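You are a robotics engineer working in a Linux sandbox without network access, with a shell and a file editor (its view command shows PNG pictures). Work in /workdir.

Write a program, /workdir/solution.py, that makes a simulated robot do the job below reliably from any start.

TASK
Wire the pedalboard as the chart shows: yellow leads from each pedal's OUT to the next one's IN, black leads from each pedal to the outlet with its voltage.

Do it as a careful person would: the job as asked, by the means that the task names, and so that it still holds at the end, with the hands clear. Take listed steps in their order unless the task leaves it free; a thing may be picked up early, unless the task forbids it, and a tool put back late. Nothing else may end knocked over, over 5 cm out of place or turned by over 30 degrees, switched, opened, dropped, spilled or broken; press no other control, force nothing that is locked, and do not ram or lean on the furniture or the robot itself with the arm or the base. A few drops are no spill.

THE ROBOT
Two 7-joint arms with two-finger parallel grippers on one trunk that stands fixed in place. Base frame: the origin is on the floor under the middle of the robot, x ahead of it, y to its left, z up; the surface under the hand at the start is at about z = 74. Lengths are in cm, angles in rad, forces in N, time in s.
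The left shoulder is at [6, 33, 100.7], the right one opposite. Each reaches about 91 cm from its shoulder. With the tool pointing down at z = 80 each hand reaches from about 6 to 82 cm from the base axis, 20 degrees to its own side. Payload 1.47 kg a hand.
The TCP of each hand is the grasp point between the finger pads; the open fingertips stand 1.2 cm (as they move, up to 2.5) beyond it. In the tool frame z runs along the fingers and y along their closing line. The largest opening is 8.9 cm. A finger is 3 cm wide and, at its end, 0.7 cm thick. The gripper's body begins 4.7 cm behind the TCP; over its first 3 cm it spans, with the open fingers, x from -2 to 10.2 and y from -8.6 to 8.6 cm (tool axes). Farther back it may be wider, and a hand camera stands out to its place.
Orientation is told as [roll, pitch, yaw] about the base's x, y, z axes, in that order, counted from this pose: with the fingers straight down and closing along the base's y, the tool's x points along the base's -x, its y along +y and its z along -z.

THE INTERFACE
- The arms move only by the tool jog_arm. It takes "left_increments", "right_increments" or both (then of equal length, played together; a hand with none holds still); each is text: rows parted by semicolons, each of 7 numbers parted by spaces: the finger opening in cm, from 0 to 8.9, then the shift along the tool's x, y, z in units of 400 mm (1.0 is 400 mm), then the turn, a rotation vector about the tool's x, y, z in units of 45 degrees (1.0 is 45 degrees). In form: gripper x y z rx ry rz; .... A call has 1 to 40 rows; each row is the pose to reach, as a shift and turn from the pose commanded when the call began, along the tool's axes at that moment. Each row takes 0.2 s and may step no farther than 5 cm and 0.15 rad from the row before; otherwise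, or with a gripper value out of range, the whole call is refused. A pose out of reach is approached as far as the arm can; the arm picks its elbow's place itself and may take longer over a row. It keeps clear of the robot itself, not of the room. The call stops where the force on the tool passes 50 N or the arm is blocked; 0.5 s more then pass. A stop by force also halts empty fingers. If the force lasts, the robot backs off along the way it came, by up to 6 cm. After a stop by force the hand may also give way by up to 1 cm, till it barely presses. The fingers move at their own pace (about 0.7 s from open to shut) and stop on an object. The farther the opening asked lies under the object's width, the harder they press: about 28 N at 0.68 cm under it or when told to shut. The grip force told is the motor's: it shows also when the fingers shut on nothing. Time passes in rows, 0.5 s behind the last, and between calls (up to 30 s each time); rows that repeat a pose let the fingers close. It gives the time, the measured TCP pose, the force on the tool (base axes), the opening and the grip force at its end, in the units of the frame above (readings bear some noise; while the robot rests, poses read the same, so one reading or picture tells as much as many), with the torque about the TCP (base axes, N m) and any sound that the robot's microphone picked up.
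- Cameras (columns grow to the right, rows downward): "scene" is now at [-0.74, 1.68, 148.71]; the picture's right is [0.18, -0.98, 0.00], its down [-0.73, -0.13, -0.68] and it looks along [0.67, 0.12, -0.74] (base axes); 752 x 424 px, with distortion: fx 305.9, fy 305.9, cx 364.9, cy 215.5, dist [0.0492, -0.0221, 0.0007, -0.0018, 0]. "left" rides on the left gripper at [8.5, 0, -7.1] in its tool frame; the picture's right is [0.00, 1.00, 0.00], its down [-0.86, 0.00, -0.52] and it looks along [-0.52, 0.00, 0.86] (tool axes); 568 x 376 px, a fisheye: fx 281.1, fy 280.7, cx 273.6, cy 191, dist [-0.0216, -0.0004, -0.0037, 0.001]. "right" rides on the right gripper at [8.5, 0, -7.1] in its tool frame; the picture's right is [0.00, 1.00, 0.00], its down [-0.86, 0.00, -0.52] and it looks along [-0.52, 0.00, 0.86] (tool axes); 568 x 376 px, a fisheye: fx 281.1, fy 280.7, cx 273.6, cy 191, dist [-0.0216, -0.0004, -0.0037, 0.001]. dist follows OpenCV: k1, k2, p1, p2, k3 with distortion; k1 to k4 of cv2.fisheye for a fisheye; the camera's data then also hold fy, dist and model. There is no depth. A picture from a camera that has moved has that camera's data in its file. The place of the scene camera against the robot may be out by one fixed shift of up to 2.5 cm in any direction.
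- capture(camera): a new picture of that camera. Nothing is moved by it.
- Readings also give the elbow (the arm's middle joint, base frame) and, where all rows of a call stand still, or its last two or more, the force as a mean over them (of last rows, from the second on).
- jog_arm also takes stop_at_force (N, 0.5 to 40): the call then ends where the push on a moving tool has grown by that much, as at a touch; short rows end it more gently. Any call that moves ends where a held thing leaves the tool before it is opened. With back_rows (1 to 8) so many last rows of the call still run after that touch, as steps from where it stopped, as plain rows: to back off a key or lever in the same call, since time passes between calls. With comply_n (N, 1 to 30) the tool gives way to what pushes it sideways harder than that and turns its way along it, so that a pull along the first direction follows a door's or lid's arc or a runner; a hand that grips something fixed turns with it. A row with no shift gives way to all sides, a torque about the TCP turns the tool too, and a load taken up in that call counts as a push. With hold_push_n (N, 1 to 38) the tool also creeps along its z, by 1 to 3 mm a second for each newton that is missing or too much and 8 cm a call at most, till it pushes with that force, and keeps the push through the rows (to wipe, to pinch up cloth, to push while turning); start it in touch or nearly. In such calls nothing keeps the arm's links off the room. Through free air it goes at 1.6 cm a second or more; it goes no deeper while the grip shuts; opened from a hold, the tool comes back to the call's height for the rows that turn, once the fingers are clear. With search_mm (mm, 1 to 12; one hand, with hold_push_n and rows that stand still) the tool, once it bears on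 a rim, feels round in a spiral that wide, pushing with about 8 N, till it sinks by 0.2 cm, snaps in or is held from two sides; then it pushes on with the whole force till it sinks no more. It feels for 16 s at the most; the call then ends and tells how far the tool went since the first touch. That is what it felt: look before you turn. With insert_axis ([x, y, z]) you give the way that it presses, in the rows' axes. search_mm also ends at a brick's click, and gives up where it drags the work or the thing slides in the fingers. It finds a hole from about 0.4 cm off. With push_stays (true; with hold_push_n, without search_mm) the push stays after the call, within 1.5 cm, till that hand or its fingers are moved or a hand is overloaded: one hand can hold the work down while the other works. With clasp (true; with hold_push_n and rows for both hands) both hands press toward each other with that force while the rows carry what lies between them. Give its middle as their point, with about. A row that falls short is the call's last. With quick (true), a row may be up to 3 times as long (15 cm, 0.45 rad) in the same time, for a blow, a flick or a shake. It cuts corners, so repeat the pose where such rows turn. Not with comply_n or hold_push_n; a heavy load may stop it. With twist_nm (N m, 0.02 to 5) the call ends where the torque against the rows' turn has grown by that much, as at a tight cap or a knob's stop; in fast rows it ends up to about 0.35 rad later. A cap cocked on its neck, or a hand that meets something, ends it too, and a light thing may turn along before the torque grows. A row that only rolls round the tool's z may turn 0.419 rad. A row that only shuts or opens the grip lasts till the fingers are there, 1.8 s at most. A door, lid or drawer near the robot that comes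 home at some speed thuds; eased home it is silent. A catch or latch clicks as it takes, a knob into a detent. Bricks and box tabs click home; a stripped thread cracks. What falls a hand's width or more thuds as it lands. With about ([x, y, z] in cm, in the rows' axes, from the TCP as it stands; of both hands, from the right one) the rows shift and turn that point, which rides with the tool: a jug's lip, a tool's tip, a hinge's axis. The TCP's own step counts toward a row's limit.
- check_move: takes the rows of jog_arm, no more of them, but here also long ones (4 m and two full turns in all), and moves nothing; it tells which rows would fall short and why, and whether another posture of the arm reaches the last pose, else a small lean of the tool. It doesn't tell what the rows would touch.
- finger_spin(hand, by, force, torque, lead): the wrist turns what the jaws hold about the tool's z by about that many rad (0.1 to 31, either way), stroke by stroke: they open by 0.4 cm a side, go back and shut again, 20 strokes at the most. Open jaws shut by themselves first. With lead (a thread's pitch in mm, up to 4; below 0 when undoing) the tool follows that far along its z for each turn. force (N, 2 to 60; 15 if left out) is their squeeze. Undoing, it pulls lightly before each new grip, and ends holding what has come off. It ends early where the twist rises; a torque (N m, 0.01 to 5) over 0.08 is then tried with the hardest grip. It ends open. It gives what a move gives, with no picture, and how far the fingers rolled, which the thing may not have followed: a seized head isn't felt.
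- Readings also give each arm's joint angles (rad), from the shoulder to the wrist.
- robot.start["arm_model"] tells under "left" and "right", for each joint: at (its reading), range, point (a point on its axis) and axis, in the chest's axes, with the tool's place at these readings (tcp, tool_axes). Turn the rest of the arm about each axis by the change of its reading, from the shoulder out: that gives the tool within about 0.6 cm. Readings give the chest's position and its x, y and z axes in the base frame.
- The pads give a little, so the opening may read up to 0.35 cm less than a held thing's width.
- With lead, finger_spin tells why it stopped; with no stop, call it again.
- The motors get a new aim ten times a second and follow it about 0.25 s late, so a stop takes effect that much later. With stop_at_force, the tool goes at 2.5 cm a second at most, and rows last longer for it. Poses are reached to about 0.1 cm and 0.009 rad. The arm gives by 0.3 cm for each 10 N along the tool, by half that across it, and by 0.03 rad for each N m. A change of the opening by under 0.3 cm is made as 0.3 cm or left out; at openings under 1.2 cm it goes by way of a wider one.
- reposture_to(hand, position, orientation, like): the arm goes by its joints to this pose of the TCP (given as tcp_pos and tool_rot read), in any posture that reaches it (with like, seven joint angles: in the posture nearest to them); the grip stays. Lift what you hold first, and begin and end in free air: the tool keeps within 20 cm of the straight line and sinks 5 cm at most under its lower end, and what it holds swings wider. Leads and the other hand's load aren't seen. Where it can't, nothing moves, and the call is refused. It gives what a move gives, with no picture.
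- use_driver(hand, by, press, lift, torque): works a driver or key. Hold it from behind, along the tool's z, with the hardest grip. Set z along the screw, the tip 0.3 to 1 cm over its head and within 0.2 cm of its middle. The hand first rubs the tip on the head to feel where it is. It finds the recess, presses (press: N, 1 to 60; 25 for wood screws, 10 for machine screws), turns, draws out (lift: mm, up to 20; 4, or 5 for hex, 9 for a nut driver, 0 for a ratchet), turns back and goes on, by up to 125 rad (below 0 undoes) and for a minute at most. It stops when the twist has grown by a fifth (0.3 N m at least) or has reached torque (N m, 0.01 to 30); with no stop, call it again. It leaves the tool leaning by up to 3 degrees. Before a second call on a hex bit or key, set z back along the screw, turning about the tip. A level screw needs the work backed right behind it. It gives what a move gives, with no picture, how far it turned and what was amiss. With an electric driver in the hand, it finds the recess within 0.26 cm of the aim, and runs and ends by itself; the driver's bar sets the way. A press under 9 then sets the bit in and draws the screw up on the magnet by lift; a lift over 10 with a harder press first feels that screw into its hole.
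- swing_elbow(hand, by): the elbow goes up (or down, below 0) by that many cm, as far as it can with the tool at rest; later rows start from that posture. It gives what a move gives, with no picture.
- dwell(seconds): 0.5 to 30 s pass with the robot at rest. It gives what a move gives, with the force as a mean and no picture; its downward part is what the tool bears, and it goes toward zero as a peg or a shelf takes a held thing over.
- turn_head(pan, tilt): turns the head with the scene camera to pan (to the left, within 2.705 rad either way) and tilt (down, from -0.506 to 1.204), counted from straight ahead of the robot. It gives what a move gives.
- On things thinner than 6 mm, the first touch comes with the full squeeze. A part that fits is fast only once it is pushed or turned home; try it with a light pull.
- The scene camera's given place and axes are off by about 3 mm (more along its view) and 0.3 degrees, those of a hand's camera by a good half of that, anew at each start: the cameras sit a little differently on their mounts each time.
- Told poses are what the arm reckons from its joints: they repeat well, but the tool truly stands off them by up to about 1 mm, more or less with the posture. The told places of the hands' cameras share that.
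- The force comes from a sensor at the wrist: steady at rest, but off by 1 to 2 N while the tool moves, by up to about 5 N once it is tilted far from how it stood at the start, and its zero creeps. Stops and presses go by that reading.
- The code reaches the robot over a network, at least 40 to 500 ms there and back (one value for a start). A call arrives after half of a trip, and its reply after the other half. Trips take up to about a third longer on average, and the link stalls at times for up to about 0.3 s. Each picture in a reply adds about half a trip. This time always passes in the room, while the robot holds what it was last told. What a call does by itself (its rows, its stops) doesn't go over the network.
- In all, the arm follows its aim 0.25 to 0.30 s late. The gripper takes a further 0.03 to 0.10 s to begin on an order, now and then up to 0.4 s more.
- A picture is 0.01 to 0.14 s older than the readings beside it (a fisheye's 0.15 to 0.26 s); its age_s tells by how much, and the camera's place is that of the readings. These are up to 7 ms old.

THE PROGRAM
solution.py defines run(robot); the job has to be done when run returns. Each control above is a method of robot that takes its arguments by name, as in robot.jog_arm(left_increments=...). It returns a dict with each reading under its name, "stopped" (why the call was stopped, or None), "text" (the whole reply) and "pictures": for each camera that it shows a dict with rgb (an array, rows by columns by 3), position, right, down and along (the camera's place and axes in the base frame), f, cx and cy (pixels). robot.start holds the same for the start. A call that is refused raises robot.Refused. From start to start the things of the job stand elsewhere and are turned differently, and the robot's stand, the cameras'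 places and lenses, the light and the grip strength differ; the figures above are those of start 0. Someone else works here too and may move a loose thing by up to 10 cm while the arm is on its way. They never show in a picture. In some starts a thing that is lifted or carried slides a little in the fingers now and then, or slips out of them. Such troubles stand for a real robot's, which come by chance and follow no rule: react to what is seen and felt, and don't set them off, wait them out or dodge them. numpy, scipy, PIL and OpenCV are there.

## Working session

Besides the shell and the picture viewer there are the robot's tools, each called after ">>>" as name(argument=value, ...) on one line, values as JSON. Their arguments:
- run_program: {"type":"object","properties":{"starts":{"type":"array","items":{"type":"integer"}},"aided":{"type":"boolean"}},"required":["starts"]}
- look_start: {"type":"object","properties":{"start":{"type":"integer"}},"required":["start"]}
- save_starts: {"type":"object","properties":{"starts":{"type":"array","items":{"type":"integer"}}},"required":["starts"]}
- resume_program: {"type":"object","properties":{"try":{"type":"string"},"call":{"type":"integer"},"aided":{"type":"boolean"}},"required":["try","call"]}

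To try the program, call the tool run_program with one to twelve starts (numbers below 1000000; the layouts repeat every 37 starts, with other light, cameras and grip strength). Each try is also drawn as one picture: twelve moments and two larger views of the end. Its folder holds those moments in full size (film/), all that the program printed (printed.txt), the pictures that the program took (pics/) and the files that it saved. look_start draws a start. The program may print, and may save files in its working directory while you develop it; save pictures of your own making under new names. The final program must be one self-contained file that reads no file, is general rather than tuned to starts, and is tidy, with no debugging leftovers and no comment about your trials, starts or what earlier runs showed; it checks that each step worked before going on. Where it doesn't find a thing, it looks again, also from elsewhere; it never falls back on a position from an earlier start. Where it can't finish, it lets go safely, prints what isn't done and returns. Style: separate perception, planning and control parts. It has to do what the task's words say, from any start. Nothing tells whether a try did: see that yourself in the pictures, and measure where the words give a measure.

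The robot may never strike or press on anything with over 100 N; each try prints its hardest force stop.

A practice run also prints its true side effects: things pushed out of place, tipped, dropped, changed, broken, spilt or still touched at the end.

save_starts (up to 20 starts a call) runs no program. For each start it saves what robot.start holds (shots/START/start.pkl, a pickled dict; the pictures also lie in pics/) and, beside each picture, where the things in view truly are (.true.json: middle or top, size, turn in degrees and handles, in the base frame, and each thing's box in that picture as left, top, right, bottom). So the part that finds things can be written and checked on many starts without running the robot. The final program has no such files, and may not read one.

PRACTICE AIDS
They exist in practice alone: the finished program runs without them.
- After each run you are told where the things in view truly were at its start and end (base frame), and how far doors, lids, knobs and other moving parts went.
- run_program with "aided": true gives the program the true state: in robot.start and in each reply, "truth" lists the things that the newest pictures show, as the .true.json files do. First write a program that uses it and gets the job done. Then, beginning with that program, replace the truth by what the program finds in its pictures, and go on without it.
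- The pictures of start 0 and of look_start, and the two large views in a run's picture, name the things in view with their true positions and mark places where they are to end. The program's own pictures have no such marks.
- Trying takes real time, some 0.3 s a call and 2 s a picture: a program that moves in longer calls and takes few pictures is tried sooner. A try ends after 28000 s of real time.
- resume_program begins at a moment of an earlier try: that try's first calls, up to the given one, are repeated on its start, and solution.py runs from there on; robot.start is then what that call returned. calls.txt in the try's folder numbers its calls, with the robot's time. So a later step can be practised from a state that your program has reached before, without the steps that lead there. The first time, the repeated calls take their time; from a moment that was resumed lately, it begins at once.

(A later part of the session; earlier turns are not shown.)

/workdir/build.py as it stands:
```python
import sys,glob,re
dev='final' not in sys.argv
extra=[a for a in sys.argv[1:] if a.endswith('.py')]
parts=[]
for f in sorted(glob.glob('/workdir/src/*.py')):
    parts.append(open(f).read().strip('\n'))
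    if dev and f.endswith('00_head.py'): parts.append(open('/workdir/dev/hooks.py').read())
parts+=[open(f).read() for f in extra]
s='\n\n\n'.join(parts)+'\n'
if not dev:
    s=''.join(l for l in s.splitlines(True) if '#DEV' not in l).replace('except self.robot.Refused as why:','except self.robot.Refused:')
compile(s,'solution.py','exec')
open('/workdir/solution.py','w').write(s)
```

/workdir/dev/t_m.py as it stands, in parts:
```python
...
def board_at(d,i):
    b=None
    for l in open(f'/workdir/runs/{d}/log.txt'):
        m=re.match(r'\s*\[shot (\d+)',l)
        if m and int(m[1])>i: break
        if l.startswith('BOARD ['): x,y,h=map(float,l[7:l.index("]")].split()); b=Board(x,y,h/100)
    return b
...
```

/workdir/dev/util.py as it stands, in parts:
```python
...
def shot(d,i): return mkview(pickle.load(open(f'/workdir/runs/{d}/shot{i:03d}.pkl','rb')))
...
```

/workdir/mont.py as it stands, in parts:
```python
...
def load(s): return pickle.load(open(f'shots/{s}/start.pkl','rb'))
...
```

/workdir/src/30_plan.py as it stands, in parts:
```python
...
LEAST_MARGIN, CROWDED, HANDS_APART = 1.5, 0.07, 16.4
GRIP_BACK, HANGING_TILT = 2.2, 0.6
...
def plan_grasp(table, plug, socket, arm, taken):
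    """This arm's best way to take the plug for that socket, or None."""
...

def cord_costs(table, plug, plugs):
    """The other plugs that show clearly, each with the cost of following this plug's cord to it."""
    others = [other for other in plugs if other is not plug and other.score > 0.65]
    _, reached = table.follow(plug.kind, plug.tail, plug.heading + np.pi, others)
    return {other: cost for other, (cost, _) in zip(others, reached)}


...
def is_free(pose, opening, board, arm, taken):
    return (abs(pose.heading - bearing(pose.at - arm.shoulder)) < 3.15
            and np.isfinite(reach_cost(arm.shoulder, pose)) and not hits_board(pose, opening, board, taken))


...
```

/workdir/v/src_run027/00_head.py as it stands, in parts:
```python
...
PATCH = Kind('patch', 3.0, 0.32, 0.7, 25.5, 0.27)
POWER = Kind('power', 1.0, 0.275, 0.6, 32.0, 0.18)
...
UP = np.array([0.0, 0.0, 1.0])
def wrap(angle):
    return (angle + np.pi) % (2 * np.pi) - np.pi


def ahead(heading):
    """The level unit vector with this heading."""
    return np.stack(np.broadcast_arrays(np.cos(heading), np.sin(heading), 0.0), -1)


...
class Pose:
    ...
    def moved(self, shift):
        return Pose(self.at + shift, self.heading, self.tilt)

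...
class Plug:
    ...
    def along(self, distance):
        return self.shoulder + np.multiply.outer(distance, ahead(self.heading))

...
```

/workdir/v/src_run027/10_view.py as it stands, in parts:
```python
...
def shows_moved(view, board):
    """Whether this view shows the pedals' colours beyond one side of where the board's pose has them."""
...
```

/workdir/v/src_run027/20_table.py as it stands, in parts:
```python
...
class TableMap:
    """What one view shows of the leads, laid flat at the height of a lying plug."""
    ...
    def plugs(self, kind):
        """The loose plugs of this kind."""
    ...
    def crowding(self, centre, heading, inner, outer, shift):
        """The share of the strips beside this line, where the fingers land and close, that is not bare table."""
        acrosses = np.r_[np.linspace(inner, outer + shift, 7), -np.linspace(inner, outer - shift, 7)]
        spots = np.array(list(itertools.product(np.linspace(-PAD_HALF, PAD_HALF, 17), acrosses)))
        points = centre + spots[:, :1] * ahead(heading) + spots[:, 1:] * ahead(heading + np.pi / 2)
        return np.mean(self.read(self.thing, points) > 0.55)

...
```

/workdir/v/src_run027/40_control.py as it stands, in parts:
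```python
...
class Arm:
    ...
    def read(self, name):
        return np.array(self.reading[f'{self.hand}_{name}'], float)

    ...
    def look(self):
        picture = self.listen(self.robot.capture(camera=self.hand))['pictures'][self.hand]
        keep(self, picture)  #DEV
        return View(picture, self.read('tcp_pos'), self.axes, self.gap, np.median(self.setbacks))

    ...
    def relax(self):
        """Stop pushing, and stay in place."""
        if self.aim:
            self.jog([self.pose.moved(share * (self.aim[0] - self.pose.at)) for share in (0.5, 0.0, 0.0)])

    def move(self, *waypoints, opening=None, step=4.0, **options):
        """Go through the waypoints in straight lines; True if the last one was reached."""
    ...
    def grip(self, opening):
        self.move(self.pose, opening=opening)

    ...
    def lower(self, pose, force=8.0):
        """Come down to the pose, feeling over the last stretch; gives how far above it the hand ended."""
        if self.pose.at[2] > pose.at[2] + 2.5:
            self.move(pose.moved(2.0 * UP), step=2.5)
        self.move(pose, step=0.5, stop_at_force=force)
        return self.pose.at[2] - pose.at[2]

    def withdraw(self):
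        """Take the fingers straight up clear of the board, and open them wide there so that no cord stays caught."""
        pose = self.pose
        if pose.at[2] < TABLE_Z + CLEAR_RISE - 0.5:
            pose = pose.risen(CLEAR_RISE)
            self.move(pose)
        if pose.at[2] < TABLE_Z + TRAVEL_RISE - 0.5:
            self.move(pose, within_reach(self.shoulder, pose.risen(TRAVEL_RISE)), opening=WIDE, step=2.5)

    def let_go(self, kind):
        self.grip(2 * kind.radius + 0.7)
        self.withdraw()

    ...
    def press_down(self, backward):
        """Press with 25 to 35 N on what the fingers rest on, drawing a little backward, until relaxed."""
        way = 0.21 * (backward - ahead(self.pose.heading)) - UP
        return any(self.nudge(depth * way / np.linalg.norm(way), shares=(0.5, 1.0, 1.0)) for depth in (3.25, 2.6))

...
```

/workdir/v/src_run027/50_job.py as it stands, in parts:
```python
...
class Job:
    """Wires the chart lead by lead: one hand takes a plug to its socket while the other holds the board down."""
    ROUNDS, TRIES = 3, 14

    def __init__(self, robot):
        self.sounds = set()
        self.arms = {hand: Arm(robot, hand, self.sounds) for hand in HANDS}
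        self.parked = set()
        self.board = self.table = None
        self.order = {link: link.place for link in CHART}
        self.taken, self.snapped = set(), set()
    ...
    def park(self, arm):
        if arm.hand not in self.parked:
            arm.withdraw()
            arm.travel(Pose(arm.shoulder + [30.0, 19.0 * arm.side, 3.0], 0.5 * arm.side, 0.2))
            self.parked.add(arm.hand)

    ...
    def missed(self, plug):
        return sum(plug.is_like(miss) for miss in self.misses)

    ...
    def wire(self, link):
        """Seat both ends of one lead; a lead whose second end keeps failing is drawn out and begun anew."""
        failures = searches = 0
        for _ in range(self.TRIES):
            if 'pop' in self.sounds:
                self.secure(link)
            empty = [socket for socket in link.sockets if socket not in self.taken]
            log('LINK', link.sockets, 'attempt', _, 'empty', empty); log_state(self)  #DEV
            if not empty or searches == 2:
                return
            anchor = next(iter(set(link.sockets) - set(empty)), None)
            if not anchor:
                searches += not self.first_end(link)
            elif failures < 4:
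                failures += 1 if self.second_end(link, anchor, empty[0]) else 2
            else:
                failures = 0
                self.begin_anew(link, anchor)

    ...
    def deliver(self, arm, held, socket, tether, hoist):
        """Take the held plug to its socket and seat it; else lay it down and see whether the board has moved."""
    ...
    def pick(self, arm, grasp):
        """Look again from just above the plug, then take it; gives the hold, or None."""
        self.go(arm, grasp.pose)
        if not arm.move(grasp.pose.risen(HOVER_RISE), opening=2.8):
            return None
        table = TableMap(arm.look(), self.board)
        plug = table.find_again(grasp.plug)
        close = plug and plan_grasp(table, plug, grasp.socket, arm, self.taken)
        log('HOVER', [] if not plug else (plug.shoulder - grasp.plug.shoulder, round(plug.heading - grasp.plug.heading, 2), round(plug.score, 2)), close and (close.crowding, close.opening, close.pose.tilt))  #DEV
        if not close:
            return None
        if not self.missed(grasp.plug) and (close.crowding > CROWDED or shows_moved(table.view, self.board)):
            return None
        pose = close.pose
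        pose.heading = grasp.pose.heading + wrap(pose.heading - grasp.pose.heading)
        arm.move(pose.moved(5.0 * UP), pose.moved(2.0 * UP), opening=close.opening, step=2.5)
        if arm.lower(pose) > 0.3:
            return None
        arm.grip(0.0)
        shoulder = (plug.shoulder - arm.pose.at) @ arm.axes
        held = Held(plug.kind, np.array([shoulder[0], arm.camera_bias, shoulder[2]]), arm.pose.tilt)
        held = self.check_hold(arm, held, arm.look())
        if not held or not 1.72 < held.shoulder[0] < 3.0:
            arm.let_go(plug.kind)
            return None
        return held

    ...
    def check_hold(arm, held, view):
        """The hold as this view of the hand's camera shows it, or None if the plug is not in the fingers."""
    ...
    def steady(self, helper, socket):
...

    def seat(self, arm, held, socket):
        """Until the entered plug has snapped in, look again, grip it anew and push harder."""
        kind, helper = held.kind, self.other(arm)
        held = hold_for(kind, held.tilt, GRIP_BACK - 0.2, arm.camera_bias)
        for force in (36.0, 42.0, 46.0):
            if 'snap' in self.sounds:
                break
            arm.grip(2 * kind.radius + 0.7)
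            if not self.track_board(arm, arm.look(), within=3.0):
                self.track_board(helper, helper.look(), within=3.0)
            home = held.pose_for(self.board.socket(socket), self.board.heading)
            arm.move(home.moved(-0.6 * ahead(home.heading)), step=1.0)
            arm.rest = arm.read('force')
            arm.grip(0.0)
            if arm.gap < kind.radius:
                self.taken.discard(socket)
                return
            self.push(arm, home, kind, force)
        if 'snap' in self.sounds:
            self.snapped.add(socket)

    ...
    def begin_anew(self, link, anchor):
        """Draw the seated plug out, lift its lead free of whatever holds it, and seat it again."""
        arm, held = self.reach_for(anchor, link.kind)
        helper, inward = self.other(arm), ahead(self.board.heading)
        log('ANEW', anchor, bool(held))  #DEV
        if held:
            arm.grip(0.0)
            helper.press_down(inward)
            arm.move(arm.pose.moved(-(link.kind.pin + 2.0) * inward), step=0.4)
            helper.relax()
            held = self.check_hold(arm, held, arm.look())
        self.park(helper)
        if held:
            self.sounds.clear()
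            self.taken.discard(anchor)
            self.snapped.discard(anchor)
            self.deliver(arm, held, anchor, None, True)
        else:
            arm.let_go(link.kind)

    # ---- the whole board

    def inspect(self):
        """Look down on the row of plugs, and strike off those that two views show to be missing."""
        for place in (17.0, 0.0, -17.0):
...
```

View /workdir/v/a.png

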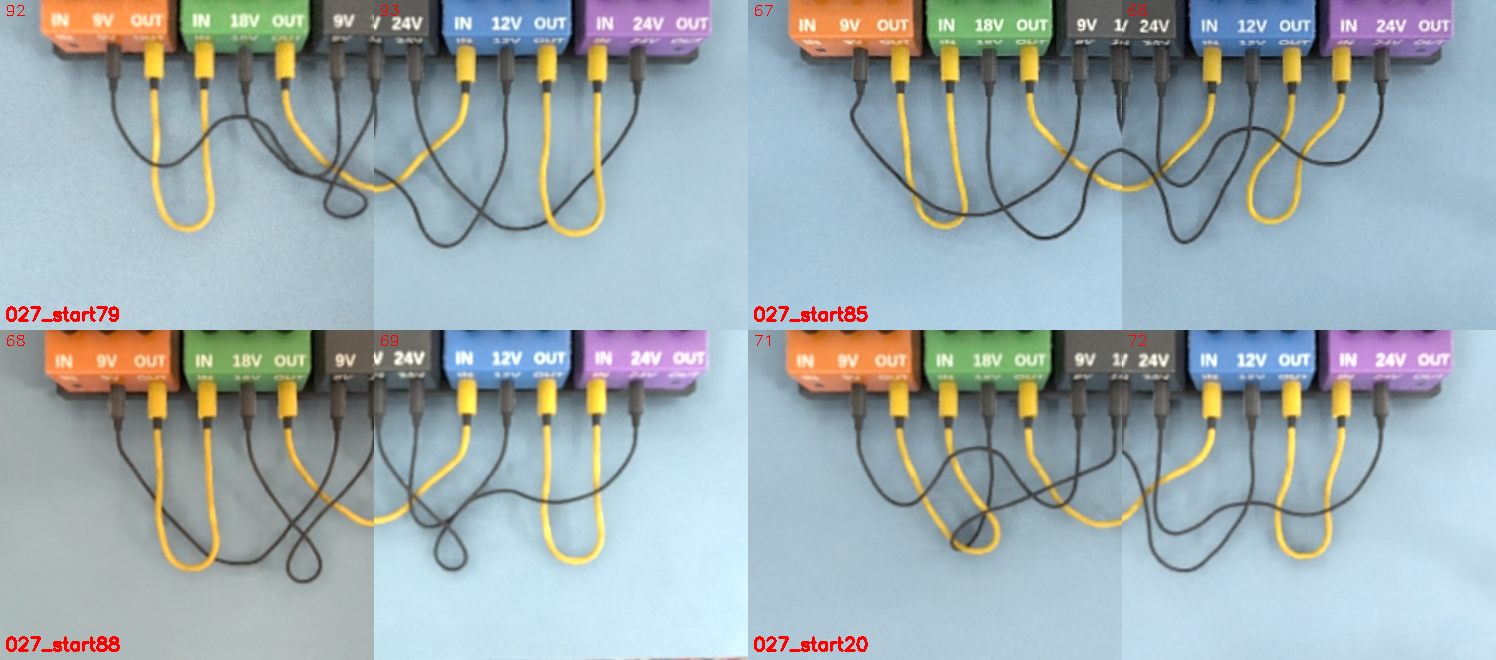

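```bash
cd /workdir && sed -n '/call 427\]/,/call 489\]/p' runs/027_start79/log.txt | sed -e 's/ q \[[^]]*\]//' | cut -c1-200; python -m dev.t_s 027_start79 54 55 57 59 62 63
```

```text
  [shot 54 call 427]
  MATES 35.50 expected 0 [([-15.2, 19.3], 2.2, 0.8, 4.9, 20.1)]
  grasp ('left', np.float64(0.20588235294117646), np.True_, np.float64(2.677343426836341))
  428 l travel0 t827 r2602 [49.8  20.8  92.96] err [-0.03  0.01 -0.04] h2.16/2.16 tilt0.101 F [ 0.4  0.  -0.5] gap 8.87  
  429 l jog3 t829 r2605 [49.83 20.82 83.5 ] err [-0.    0.03  0.  ] h2.16/2.16 tilt0.099 F [ 0.3 -0.1 -0.5] gap 2.81  
  [shot 55 call 430]
HOVER (array([-0.08,  0.06,  0.  ]), np.float64(-0.01), np.float32(0.97)) (np.float64(0.02100840336134454), 2.4, 0.1)
  431 l jog3 t830 r2611 [49.82 20.73 78.71] err [ 0.08 -0.11  0.04] h2.16/2.16 tilt0.100 F [ 0.5 -0.1 -0.5] gap 2.40  
  432 l jog5 t832 r2627 [49.81 20.86 77.09] err [0.07 0.02 0.42] h2.15/2.16 tilt0.096 F [2.  0.1 1.7] gap 2.45 stop_at_force stopped in row 5 (left hand): the force on the tool changed by as much as w
  433 l jog3 t833 r2635 [49.69 20.82 86.4 ] err [-0.12 -0.04 -0.1 ] h2.15/2.15 tilt0.098 F [ 0.2 -0.2 -0.8] gap 2.40  
  434 l jog4 t835 r2637 [49.77 20.89 93.06] err [-0.04  0.03  0.06] h2.15/2.15 tilt0.098 F [ 0.2  0.1 -0.5] gap 8.84  
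LINK ('PHASER 18V', 'POWER 18V') attempt 2 empty ['POWER 18V']
  435 l travel0 t838 r2642 [44.32 25.39 99.52] err [0.02 0.03 0.02] h0.00/0.00 tilt0.332 F [ 0.2  0.  -0.8] gap 8.87  
  [shot 56 call 436]
  MATES 35.50 expected 0 [([-16.1, 19.6], 2.0, 0.93, 6.8, 18.2)]
  grasp ('left', np.float64(0.12605042016806722), np.True_, np.float64(2.715972786531451))
  437 l travel0 t842 r2649 [48.73 21.04 92.99] err [-0.02  0.07 -0.01] h2.02/2.02 tilt0.099 F [ 0.4 -0.2 -0.6] gap 8.84  
  438 l jog3 t844 r2652 [48.77 20.97 83.53] err [ 0.02 -0.    0.03] h2.02/2.02 tilt0.101 F [ 0.2 -0.3 -0.4] gap 2.75  
  [shot 57 call 439]
HOVER (array([ 0.05, -0.22,  0.  ]), np.float64(0.09), np.float32(0.98)) (np.float64(0.0), 2.4, 0.1)
  440 l jog3 t845 r2657 [49.04 20.84 78.6 ] err [ 0.05 -0.02 -0.07] h2.11/2.11 tilt0.101 F [ 0.2  0.  -0.5] gap 2.36  
  441 l jog4 t846 r2667 [49.12 20.8  77.01] err [ 0.13 -0.06  0.34] h2.11/2.11 tilt0.096 F [0.2 0.  5.6] gap 2.36 stop_at_force 
  442 l jog3 t848 r2674 [48.99 20.86 86.27] err [-0.13  0.06 -0.23] h2.11/2.11 tilt0.099 F [ 0.1  0.  -0.6] gap 2.36  
  443 l jog4 t849 r2677 [49.12 20.81 93.01] err [0.   0.01 0.01] h2.11/2.11 tilt0.092 F [ 0.3  0.1 -0.8] gap 8.84  
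LINK ('PHASER 18V', 'POWER 18V') attempt 3 empty ['POWER 18V']
  444 l travel0 t852 r2682 [44.31 25.36 99.57] err [0.01 0.   0.07] h0.00/0.00 tilt0.332 F [ 0.3  0.  -0.7] gap 8.84  
  [shot 58 call 445]
  MATES 35.50 expected 0 [([-16.1, 19.6], 2.0, 0.95, 6.4, 18.6)]
  grasp ('left', np.float64(0.11764705882352941), np.True_, np.float64(3.6950031826423886))
TUG ('left', array([-11.39,  10.93]), array([-19.59,   3.53]), np.float64(1.898196037872892), np.float64(-1.220537069924322), np.float64(4.703488167872265), 0.0, '')
  446 l travel0 t856 r2690 [52.91 13.27 92.98] err [-0.01 -0.03 -0.02] h1.90/1.90 tilt0.004 F [ 0.4  0.  -0.5] gap 8.84  
  447 l jog3 t858 r2692 [52.9  13.29 83.49] err [-0.02 -0.01 -0.01] h1.90/1.90 tilt-0.002 F [ 0.4 -0.1 -0.8] gap 2.16  
  [shot 59 call 448]
  SHIFT [-0.09 -0.03  0.  ]
  449 l jog3 t859 r2698 [52.87 13.3  78.38] err [0.04 0.03 0.03] h1.90/1.90 tilt-0.003 F [ 0.5  0.  -0.4] gap 2.16  
  450 l jog5 t861 r2711 [52.91 13.28 76.89] err [0.08 0.01 0.54] h1.90/1.90 tilt-0.005 F [1.8 0.7 1. ] gap 2.19 stop_at_force stopped in row 5 (left hand): the force on the tool changed by as much as 
  451 l jog1 t862 r2720 [52.94 13.27 76.99] err [ 0.03 -0.01  0.1 ] h1.90/1.90 tilt-0.004 F [1.6 1.1 2.7] gap 0.00  
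  452 l jog31 t869 r2743 [44.55  5.87 76.72] err [-0.18 -0.02 -0.18] h-1.23/-1.22 tilt-0.009 F [ 0.4  0.  -0.6] gap 0.00 stop_at_force 
  453 l jog1 t870 r2746 [44.6   5.88 76.74] err [0.05 0.01 0.02] h-1.23/-1.23 tilt-0.007 F [ 0.5 -0.1 -0.5] gap 3.49  
  454 l jog3 t872 r2747 [44.56  5.93 86.58] err [-0.04  0.05  0.08] h-1.23/-1.23 tilt-0.007 F [ 0.5  0.2 -0.7] gap 3.49  
  455 l jog4 t873 r2749 [44.64  5.85 92.93] err [ 0.04 -0.03 -0.07] h-1.22/-1.23 tilt-0.004 F [ 0.5  0.3 -0.6] gap 8.84  
LINK ('PHASER 18V', 'POWER 18V') attempt 4 empty ['POWER 18V']
  456 l travel0 t875 r2751 [44.23 25.41 99.49] err [-0.07  0.05 -0.01] h0.00/0.00 tilt0.333 F [ 0.5 -0.1 -0.6] gap 8.84  
  [shot 60 call 457]
  MATES 35.50 expected 0 [([-15.9, 19.6], 2.0, 0.83, 6.3, 18.7)]
  grasp ('left', np.float64(0.1134453781512605), np.True_, np.float64(3.6454816962216325))
TUG ('left', array([-12.92,   6.51]), array([-15.68,  11.19]), np.float64(-1.9714878531255084), np.float64(-2.6534523858116663), np.float64(5.103167698796281), 0.0, '')
  458 l travel0 t879 r2759 [51.39  8.79 92.98] err [-0.01 -0.08 -0.02] h-1.98/-1.97 tilt0.000 F [ 0.3  0.1 -0.6] gap 8.84  
  459 l jog3 t880 r2761 [51.4   8.98 83.56] err [-0.    0.11  0.06] h-1.97/-1.97 tilt0.000 F [ 0.3  0.1 -0.4] gap 2.16  
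  [shot 61 call 460]
  SHIFT [ 0.05 -0.02  0.  ]
  461 l jog3 t882 r2766 [51.46  8.82 78.29] err [ 0.01 -0.03 -0.06] h-1.97/-1.97 tilt0.000 F [ 0.6  0.  -0.4] gap 2.16  
  462 l jog4 t884 r2776 [51.45  8.84 76.53] err [-0.   -0.01  0.18] h-1.98/-1.97 tilt-0.000 F [ 0.3 -0.1 -0.1] gap 2.16 stop_at_force stopped in row 4 (left hand): the force on the tool changed by as 
  463 l jog1 t885 r2784 [51.45  8.84 76.53] err [0. 0. 0.] h-1.98/-1.98 tilt-0.000 F [ 0.4  0.  -0.5] gap 0.24  
  464 l jog19 t889 r2808 [48.72 13.58 76.95] err [0.08 0.03 0.05] h-2.65/-2.65 tilt-0.007 F [2.8 0.  0.1] gap 0.24 stop_at_force 
  465 l jog1 t890 r2812 [48.59 13.57 76.84] err [-0.13 -0.01 -0.11] h-2.65/-2.65 tilt0.002 F [ 0.5 -0.1 -0.3] gap 3.52  
  466 l jog3 t892 r2819 [48.55 13.49 86.58] err [-0.04 -0.08  0.08] h-2.65/-2.65 tilt-0.002 F [ 0.3  0.3 -0.5] gap 3.52  
  467 l jog4 t893 r2822 [48.67 13.6  93.02] err [0.08 0.03 0.02] h-2.65/-2.65 tilt0.000 F [ 0.4  0.1 -0.6] gap 8.87  
LINK ('PHASER 18V', 'POWER 18V') attempt 5 empty ['POWER 18V']
  468 l travel0 t897 r2827 [57.92 14.31 92.96] err [ 0.01  0.01 -0.04] h0.00/0.00 tilt0.100 F [ 0.5  0.2 -0.6] gap 8.87  
  469 l jog2 t898 r2829 [57.83 14.34 86.52] err [-0.08  0.04 -0.05] h0.00/0.00 tilt0.096 F [ 0.4  0.2 -0.4] gap 2.07  
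  [shot 62 call 470]
BOARD [64.29  2.34  0.2 ] -0.02
STEADY [ 8.63 -8.85] 0.38 0.20
  471 r travel0 t901 r2835 [72.95 -6.66 93.08] err [ 0.01 -0.16  0.08] h0.38/0.38 tilt0.197 F [-0.1  0.3  0. ] gap 8.87  
  472 r jog3 t904 r2838 [72.91 -6.27 86.63] err [-0.03  0.23 -0.06] h0.38/0.38 tilt0.206 F [-0.1  0.2  0.2] gap 0.00  
  473 r jog1 t904 r2840 [72.98 -6.59 85.  ] err [ 0.04 -0.09  0.01] h0.38/0.38 tilt0.194 F [-0.2  0.2 -0.1] gap 0.00  
  474 r jog5 t906 r2846 [72.99 -6.46 83.72] err [0.05 0.04 0.73] h0.38/0.38 tilt0.202 F [-0.3  0.1  1.1] gap 0.00 stop_at_force stopped in row 5 (right hand): the force on the tool changed by as much 
  475 l jog1 t907 r2849 [61.68 14.21 86.52] err [ 0.03 -0.05  0.  ] h-0.00/0.00 tilt0.096 F [ 0.6 -0.1 -0.5] gap 2.07  
  476 l jog2 t908 r2854 [61.69 14.29 82.9 ] err [0.04 0.03 0.1 ] h-0.00/0.00 tilt0.106 F [ 0.5  0.1 -0.6] gap 2.07  
  477 l jog5 t910 r2860 [61.63 14.26 80.79] err [-0.02  0.   -0.01] h0.01/0.00 tilt0.098 F [ 0.6  0.1 -0.7] gap 2.07 stop_at_force 
ANEW PHASER 18V True
  478 l jog1 t911 r2865 [61.6  14.29 80.74] err [-0.03  0.03 -0.05] h0.01/0.01 tilt0.096 F [-0.4  0.4 -0.7] gap 1.21  
  479 r nudge3 t912 r2873 [73.11 -6.4  83.74] err [0.07 0.31 3.26] h0.38/0.00 tilt0.213 F [-18.1  -4.6  38.1] gap 0.00  
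  480 l jog8 t914 r2897 [58.62 14.24 80.81] err [ 0.02 -0.04  0.07] h0.01/0.01 tilt0.099 F [-0.6  0.2  0.4] gap 0.00  stopped in row 8 (left hand): the held thing left the tool; the commanded pose is 
  481 r jog3 t916 r2907 [73.22 -6.07 86.98] err [0.11 0.33 3.24] h0.38/0.38 tilt0.222 F [0.  0.1 0. ] gap 0.00  
  [shot 63 call 482]
HOLD 0.00 [ 2.19 -0.08  2.3 ] False
  483 r jog4 t917 r2920 [73.22 -6.1  92.84] err [ 0.   -0.03 -0.16] h0.38/0.38 tilt0.223 F [-0.2  0.  -0.1] gap 8.87  
  484 r travel0 t920 r2939 [ 35.95 -52.   103.71] err [-0.05 -0.01  0.01] h-0.50/-0.50 tilt0.204 F [ 0.  -0.1  0.2] gap 8.87  
  485 l jog1 t921 r2950 [58.62 14.25 80.78] err [ 0.    0.01 -0.03] h0.01/0.01 tilt0.099 F [ 0.4  0.2 -0.6] gap 1.89  
  486 l jog2 t922 r2955 [58.62 14.22 86.52] err [ 0.   -0.03  0.02] h0.00/0.01 tilt0.099 F [ 0.6  0.3 -0.5] gap 1.89  
  487 l jog4 t924 r2957 [58.59 14.24 92.87] err [-0.03 -0.01 -0.13] h0.00/0.01 tilt0.101 F [ 0.3  0.1 -0.7] gap 8.84  
LINK ('PHASER 18V', 'POWER 18V') attempt 6 empty ['POWER 18V']
  488 l travel0 t925 r2961 [44.18 25.31 99.53] err [-0.06  0.01  0.03] h0.00/0.00 tilt0.332 F [ 0.4  0.1 -0.9] gap 8.84  
  [shot 64 call 489]
```

View /workdir/v/a.png

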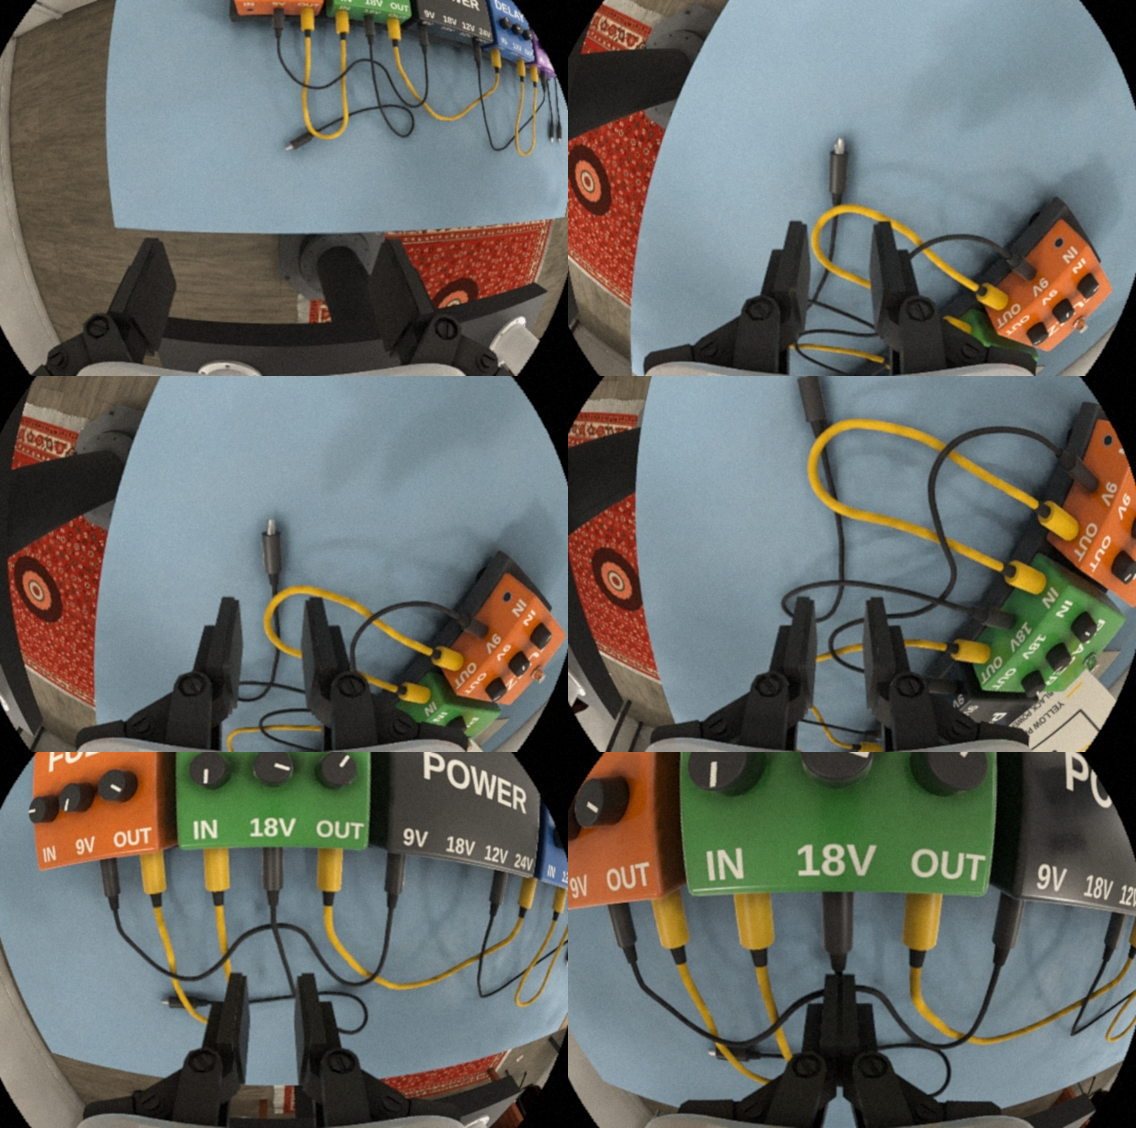

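```bash
cd /workdir && python - <<'E'
def sub(p,a,b):
    s=open(p).read(); assert s.count(a)==1,(p,a,s.count(a)); open(p,'w').write(s.replace(a,b))
p='src/30_plan.py'
sub(p,'''def cord_costs(''','''def plan_run_in(table, grasp, arm, taken):
    """How far ahead of the grasp the fingers are to come down, to slide back from there; and the crowding there.

    From above the plug, a cord that arches over it shows behind it. Sliding fingers push such a cord away.
    """
    plug, options = grasp.plug, []
    for run in (0.0, 2.4, 3.8):
        landing = grasp.pose.moved(run * ahead(plug.heading))
        if not run or is_free(landing, grasp.opening, table.board, arm, taken):
            under, behind = (table.crowding(plug.along(run - GRIP_BACK - back), plug.heading, plug.kind.radius + 0.4,
                                            grasp.opening / 2 + 0.85, 0.0) for back in (0.0, 2.0))
            under = under if run else grasp.crowding
            options.append((under + 0.5 * behind + 0.012 * run, run, under))
    log('  RUNIN', np.array(options).round(2).tolist())  #DEV
    return min(options)[1:]


def cord_costs(''')
p='src/50_job.py'
sub(p,'''        if not self.missed(grasp.plug) and (close.crowding > CROWDED or shows_moved(table.view, self.board)):
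            return None
        pose = close.pose
        pose.heading = grasp.pose.heading + wrap(pose.heading - grasp.pose.heading)
        arm.move(pose.moved(5.0 * UP), pose.moved(2.0 * UP), opening=close.opening, step=2.5)
        if arm.lower(pose) > 0.3:
            return None
''','''        run, crowding = plan_run_in(table, close, arm, self.taken)
        if not self.missed(grasp.plug) and (crowding > CROWDED or shows_moved(table.view, self.board)):
            return None
        pose = replace(close.pose, heading=grasp.pose.heading + wrap(close.pose.heading - grasp.pose.heading))
        if not arm.come_round(pose, close.opening, run):
            return None
''')
sub('src/40_control.py','''    def withdraw(self):''','''    def come_round(self, pose, opening, run):
        """Bring the open fingers down to the pose, or so far ahead of it and then back; True if nothing bars them."""
        landing = pose.moved(run * ahead(pose.heading))
        self.move(landing.moved(5.0 * UP), landing.moved(2.0 * UP), opening=opening, step=2.5)
        if run:
            self.move(landing.moved(0.25 * UP), pose.moved(0.25 * UP), step=0.5, stop_at_force=6.0)
        return not self.stopped and self.lower(pose) < 0.3

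    def withdraw(self):''')
sub(p,'''    def seat(self, arm, held, socket):
        """Until the entered plug has snapped in, look again, grip it anew and push harder."""''',
'''    def seat(self, arm, held, socket, forces=(36.0, 42.0, 46.0)):
        """Until the entered plug has snapped in, look again, grip it anew and push with the next of these forces."""''')
sub(p,'''        for force in (36.0, 42.0, 46.0):''','''        for force in forces:''')
sub(p,'''        log('ANEW', anchor, bool(held))  #DEV
        if held:
            arm.grip(0.0)
            helper.press_down(inward)
            arm.move(arm.pose.moved(-(link.kind.pin + 2.0) * inward), step=0.4)
            helper.relax()
            held = self.check_hold(arm, held, arm.look())
        self.park(helper)
        if held:
            self.sounds.clear()
            self.taken.discard(anchor)
            self.snapped.discard(anchor)
            self.deliver(arm, held, anchor, None, True)
        else:
            arm.let_go(link.kind)
''','''        log('ANEW', anchor, bool(held))  #DEV
        drawn = None
        if held:
            arm.grip(0.0)
            helper.press_down(inward)
            arm.move(arm.pose.moved(-(link.kind.pin + 2.0) * inward), step=0.4)
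            helper.relax()
            drawn = self.check_hold(arm, held, arm.look())
            self.sounds.discard('snap')
        if drawn:
            self.sounds.clear()
            self.taken.discard(anchor)
            self.snapped.discard(anchor)
            self.park(helper)
            self.deliver(arm, drawn, anchor, None, True)
            return
        if held and 'pop' not in self.sounds and self.steady(helper, anchor):
            self.seat(arm, held, anchor, forces=(28.0,))
        arm.let_go(link.kind)
''')
sub(p,'''            elif failures < 4:''','''            elif failures < 7:''')
sub(p,'''ROUNDS, TRIES = 3, 14''','''ROUNDS, TRIES = 3, 16''')
E
cat > dev/t_ri.py <<'E'
from dev.t_m import *
import dev.util as U
out=[]
log=U.log=lambda *a: out.append(a)
class R:
    start={'chest position':[0,0,100.7]}
for d in sys.argv[1:]:
    i=None; res=[]
    for l in open(f'runs/{d}/log.txt'):
        m=re.match(r'\s*\[shot (\d+)',l)
        if m: i=int(m[1])
        if l.startswith('LINK'): kind=POWER if 'V' in l.split("'")[1][-1] else PATCH; sock=l.split("'")[1]
        if l.startswith('HOVER (') and i<95:
            v=shot(d,i); b=board_at(d,i); t=TableMap(v,b); J=Job(R)
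            hand=pickle.load(open(f'runs/{d}/shot{i:03d}.pkl','rb'))['cam']
            p=min(t.plugs(kind),key=lambda p:np.linalg.norm((p.along(-2.2)-v.tcp)[:2]))
            g=plan_grasp(t,p,sock,J.arms[hand],set())
            if g:
                r=plan_run_in(t,g,J.arms[hand],set())
                if r[0] or g.crowding>0.03: res.append(f'{i}:{out[-1][1]}')
    print(d,*res,sep='\n   ')
E
python -m dev.t_ri 027_start79 027_start20 027_start85 027_start88 026_start51 026_start48 026_start42
```

```text
027_start79
   55:[[0.12, 0.0, 0.01], [0.03, 2.4, 0.0], [0.05, 3.8, 0.0]]
   57:[[0.04, 0.0, 0.0], [0.03, 2.4, 0.0], [0.05, 3.8, 0.0]]
   68:[[0.17, 0.0, 0.08], [0.04, 2.4, 0.0], [0.05, 3.8, 0.0]]
   73:[[0.16, 0.0, 0.07], [0.03, 2.4, 0.0], [0.05, 3.8, 0.0]]
027_start20
   16:[[0.18, 0.0, 0.18], [0.51, 2.4, 0.35], [0.49, 3.8, 0.26]]
   20:[[0.13, 0.0, 0.13], [0.16, 2.4, 0.07], [0.11, 3.8, 0.0]]
   22:[[0.15, 0.0, 0.15], [0.19, 2.4, 0.08], [0.12, 3.8, 0.0]]
027_start85
   8:[[0.05, 0.0, 0.0], [0.03, 2.4, 0.0], [0.05, 3.8, 0.0]]
027_start88
026_start51
   19:[[0.17, 0.0, 0.05], [0.28, 2.4, 0.2], [0.35, 3.8, 0.23]]
   22:[[0.06, 0.0, 0.0], [0.06, 2.4, 0.02], [0.06, 3.8, 0.01]]
   32:[[0.1, 0.0, 0.1]]
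   34:[[0.11, 0.0, 0.11]]
026_start48
   7:[[0.04, 0.0, 0.0], [0.03, 2.4, 0.0], [0.05, 3.8, 0.0]]
   38:[[0.34, 0.0, 0.28]]
026_start42
```

```bash
cd /workdir && python build.py && mkdir -p v/src_run028 && cp src/*.py v/src_run028/
```

```text
(no output)
```

>>> run_program(starts=[19,31,36,34])

```text
start 19: the program ran to its end; ended at 1220 s after 530 calls; force stops 0; side effects: none; picture: runs/028_start19/film.png
truly, at the start (base frame, cm): patch lead middle [39.2, 25.3, 74.3]; patch plug middle [39.5, 34.8, 74.7], turned -33.0 degrees; patch plug middle [43.4, 33.8, 74.7], turned -51.0 degrees; patch lead middle [51.9, -14.0, 74.3]; patch plug middle [50.9, -4.4, 74.7], turned -29.0 degrees; patch plug middle [54.9, -4.9, 74.7], turned -36.0 degrees; patch lead middle [44.0, -22.8, 74.3]; patch plug middle [44.0, -13.2, 74.7], turned -36.0 degrees; patch plug middle [47.9, -14.1, 74.7], turned -42.0 degrees; power lead middle [72.0, 43.2, 74.3]; power plug middle [62.6, 39.6, 74.6], turned 82.0 degrees; power plug middle [61.9, 43.6, 74.6], turned -16.0 degrees; power lead middle [63.2, 33.2, 74.2]; power plug middle [55.2, 27.1, 74.6], turned 116.0 degrees; power plug middle [53.4, 30.7, 74.6], turned -23.0 degrees; power lead middle [59.5, -26.2, 74.3]
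truly, at the end (base frame, cm): patch lead middle [49.7, 19.9, 77.4]; patch plug middle [58.8, 22.2, 78.7], turned 91.0 degrees; patch plug middle [58.9, 18.2, 78.7], turned 96.0 degrees; patch lead middle [51.0, 3.2, 77.6]; patch plug middle [58.8, 11.7, 78.7], turned 115.0 degrees; patch plug middle [58.9, -5.7, 78.7], turned -91.0 degrees; patch lead middle [49.8, -14.4, 76.9]; patch plug middle [58.8, -12.1, 78.7], turned 91.0 degrees; patch plug middle [58.9, -16.1, 78.7], turned 130.0 degrees; power lead middle [49.3, 9.2, 78.0]; power plug middle [57.9, 4.6, 78.7], turned 90.0 degrees; power plug middle [57.9, 15.0, 78.7], turned 81.0 degrees; power lead middle [49.6, 17.1, 77.7]; power plug middle [57.8, 7.7, 78.7], turned -91.0 degrees; power plug middle [57.8, 25.4, 78.7], turned 94.0 degrees; power lead middle [50.1, -9.2, 77.2]

start 31: the program ran to its end; ended at 1163 s after 554 calls; force stops 1, the hardest at 50 N; side effects: none; picture: runs/028_start31/film.png
truly, at the start (base frame, cm): patch lead middle [43.8, 12.7, 74.3]; patch plug middle [45.2, 22.1, 74.7], turned -43.0 degrees; patch plug middle [49.0, 20.7, 74.7], turned -52.0 degrees; patch lead middle [44.5, 0.4, 74.3]; patch plug middle [46.4, 9.3, 74.7], turned -32.0 degrees; patch plug middle [50.3, 8.2, 74.7], turned -167.0 degrees; patch lead middle [50.4, -10.0, 74.3]; patch plug middle [46.8, -1.1, 74.7], turned -41.0 degrees; patch plug middle [50.7, -0.4, 74.7], turned -5.0 degrees; power lead middle [59.2, 45.5, 74.3]; power plug middle [49.8, 41.9, 74.6], turned 82.0 degrees; power plug middle [49.2, 45.8, 74.6], turned -16.0 degrees; power lead middle [58.8, 31.7, 74.2]; power plug middle [48.5, 31.4, 74.6], turned 73.0 degrees; power plug middle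 [49.4, 35.2, 74.6], turned -103.0 degrees; power lead middle [57.8, -23.7, 74.3]
truly, at the end (base frame, cm): patch lead middle [46.7, 20.0, 77.8]; patch plug middle [55.9, 22.3, 78.7], turned 92.0 degrees; patch plug middle [56.0, 18.3, 78.7], turned 111.0 degrees; patch lead middle [47.4, -13.2, 77.5]; patch plug middle [56.5, -12.0, 78.7], turned 93.0 degrees; patch plug middle [56.6, -16.0, 78.7], turned 103.0 degrees; patch lead middle [48.5, 3.1, 77.1]; patch plug middle [56.1, 11.8, 78.7], turned 117.0 degrees; patch plug middle [56.4, -5.6, 78.7], turned -90.0 degrees; power lead middle [48.2, 9.5, 76.9]; power plug middle [55.2, 4.6, 78.7], turned -89.0 degrees; power plug middle [55.0, 15.0, 78.7], turned 168.0 degrees; power lead middle [46.5, 16.1, 76.6]; power plug middle [54.9, 25.4, 78.7], turned 161.0 degrees; power plug middle [55.2, 7.8, 78.7], turned -107.0 degrees; power lead middle [47.1, -9.6, 76.2]

start 36: the program ran to its end; ended at 1302 s after 560 calls; force stops 1, the hardest at 50 N; side effects: none; picture: runs/028_start36/film.png
truly, at the start (base frame, cm): patch lead middle [53.4, 23.1, 74.3]; patch plug middle [50.8, 32.3, 74.7], turned -15.0 degrees; patch plug middle [54.8, 32.6, 74.7], turned -32.0 degrees; patch lead middle [62.7, 1.6, 74.3]; patch plug middle [57.9, 9.9, 74.7], turned -4.0 degrees; patch plug middle [61.7, 11.2, 74.7], turned -17.0 degrees; patch lead middle [52.8, -8.1, 74.3]; patch plug middle [56.4, 0.8, 74.7], turned -59.0 degrees; patch plug middle [59.7, -1.5, 74.7], turned -129.0 degrees; power lead middle [53.6, 49.9, 74.3]; power plug middle [45.9, 43.3, 74.6], turned 102.0 degrees; power plug middle [44.0, 46.8, 74.6], turned 41.0 degrees; power lead middle [70.1, 28.9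, 74.3]; power plug middle [60.0, 28.5, 74.6], turned 62.0 degrees; power plug middle [60.6, 32.4, 74.6], turned -15.0 degrees; power lead middle [64.4, -16.0, 74.2]
truly, at the end (base frame, cm): patch lead middle [58.4, 25.9, 77.3]; patch plug middle [67.7, 27.7, 78.7], turned 89.0 degrees; patch plug middle [67.5, 23.7, 78.7], turned 97.0 degrees; patch lead middle [59.1, 9.0, 77.2]; patch plug middle [67.2, 17.3, 78.7], turned -112.0 degrees; patch plug middle [66.5, -0.2, 78.7], turned -94.0 degrees; patch lead middle [56.8, -8.2, 77.8]; patch plug middle [66.2, -6.6, 78.7], turned 89.0 degrees; patch plug middle [66.0, -10.6, 78.7], turned 100.0 degrees; power lead middle [57.5, 15.1, 77.4]; power plug middle [66.3, 20.5, 78.7], turned -91.0 degrees; power plug middle [65.9, 10.1, 78.7], turned -92.0 degrees; power lead middle [59.7, 22.1, 77.7]; power plug middle [66.0, 13.2, 78.7], turned -95.0 degrees; power plug middle [66.8, 31.0, 78.7], turned -92.0 degrees; power lead middle [57.4, 2.1, 78.0]

start 34: the program ran to its end; ended at 1204 s after 666 calls; force stops 1, the hardest at 50 N; side effects: none; picture: runs/028_start34/film.png
truly, at the start (base frame, cm): patch lead middle [61.3, 6.1, 74.3]; patch plug middle [54.3, 12.7, 74.7], turned 15.0 degrees; patch plug middle [57.7, 14.9, 74.7], turned -2.0 degrees; patch lead middle [57.9, -16.9, 74.3]; patch plug middle [57.1, -8.4, 74.7], turned 1.0 degrees; patch plug middle [61.0, -7.7, 74.7], turned -150.0 degrees; patch lead middle [57.5, -26.1, 74.6]; patch plug middle [59.6, -20.0, 74.7], turned -64.0 degrees; patch plug middle [63.6, -19.9, 74.7], turned -161.0 degrees; power lead middle [60.1, 32.3, 74.3]; power plug middle [50.1, 31.3, 74.6], turned 67.0 degrees; power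 plug middle [50.5, 35.3, 74.6], turned -32.0 degrees; power lead middle [68.8, 23.6, 74.3]; power plug middle [58.8, 22.0, 74.6], turned 72.0 degrees; power plug middle [59.0, 26.0, 74.6], turned -25.0 degrees; power lead middle [68.8, -29.6, 74.2]
truly, at the end (base frame, cm): patch lead middle [60.4, 14.6, 78.0]; patch plug middle [69.7, 16.8, 78.7], turned 90.0 degrees; patch plug middle [69.6, 12.7, 78.7], turned 100.0 degrees; patch lead middle [62.4, -1.9, 76.6]; patch plug middle [69.6, 6.3, 78.7], turned 91.0 degrees; patch plug middle [69.6, -11.1, 78.7], turned -112.0 degrees; patch lead middle [63.9, -15.2, 77.8]; patch plug middle [69.5, -17.5, 78.7], turned 97.0 degrees; patch plug middle [69.5, -21.5, 78.7], turned -92.0 degrees; power lead middle [60.8, 4.1, 76.5]; power plug middle [68.7, -0.8, 78.7], turned -91.0 degrees; power plug middle [68.7, 9.5, 78.7], turned -157.0 degrees; power lead middle [62.2, 9.2, 76.7]; power plug middle [68.7, 2.3, 78.7], turned 87.0 degrees; power plug middle [68.7, 19.9, 78.6], turned -92.0 degrees; power lead middle [60.3, -14.8, 76.3]
```

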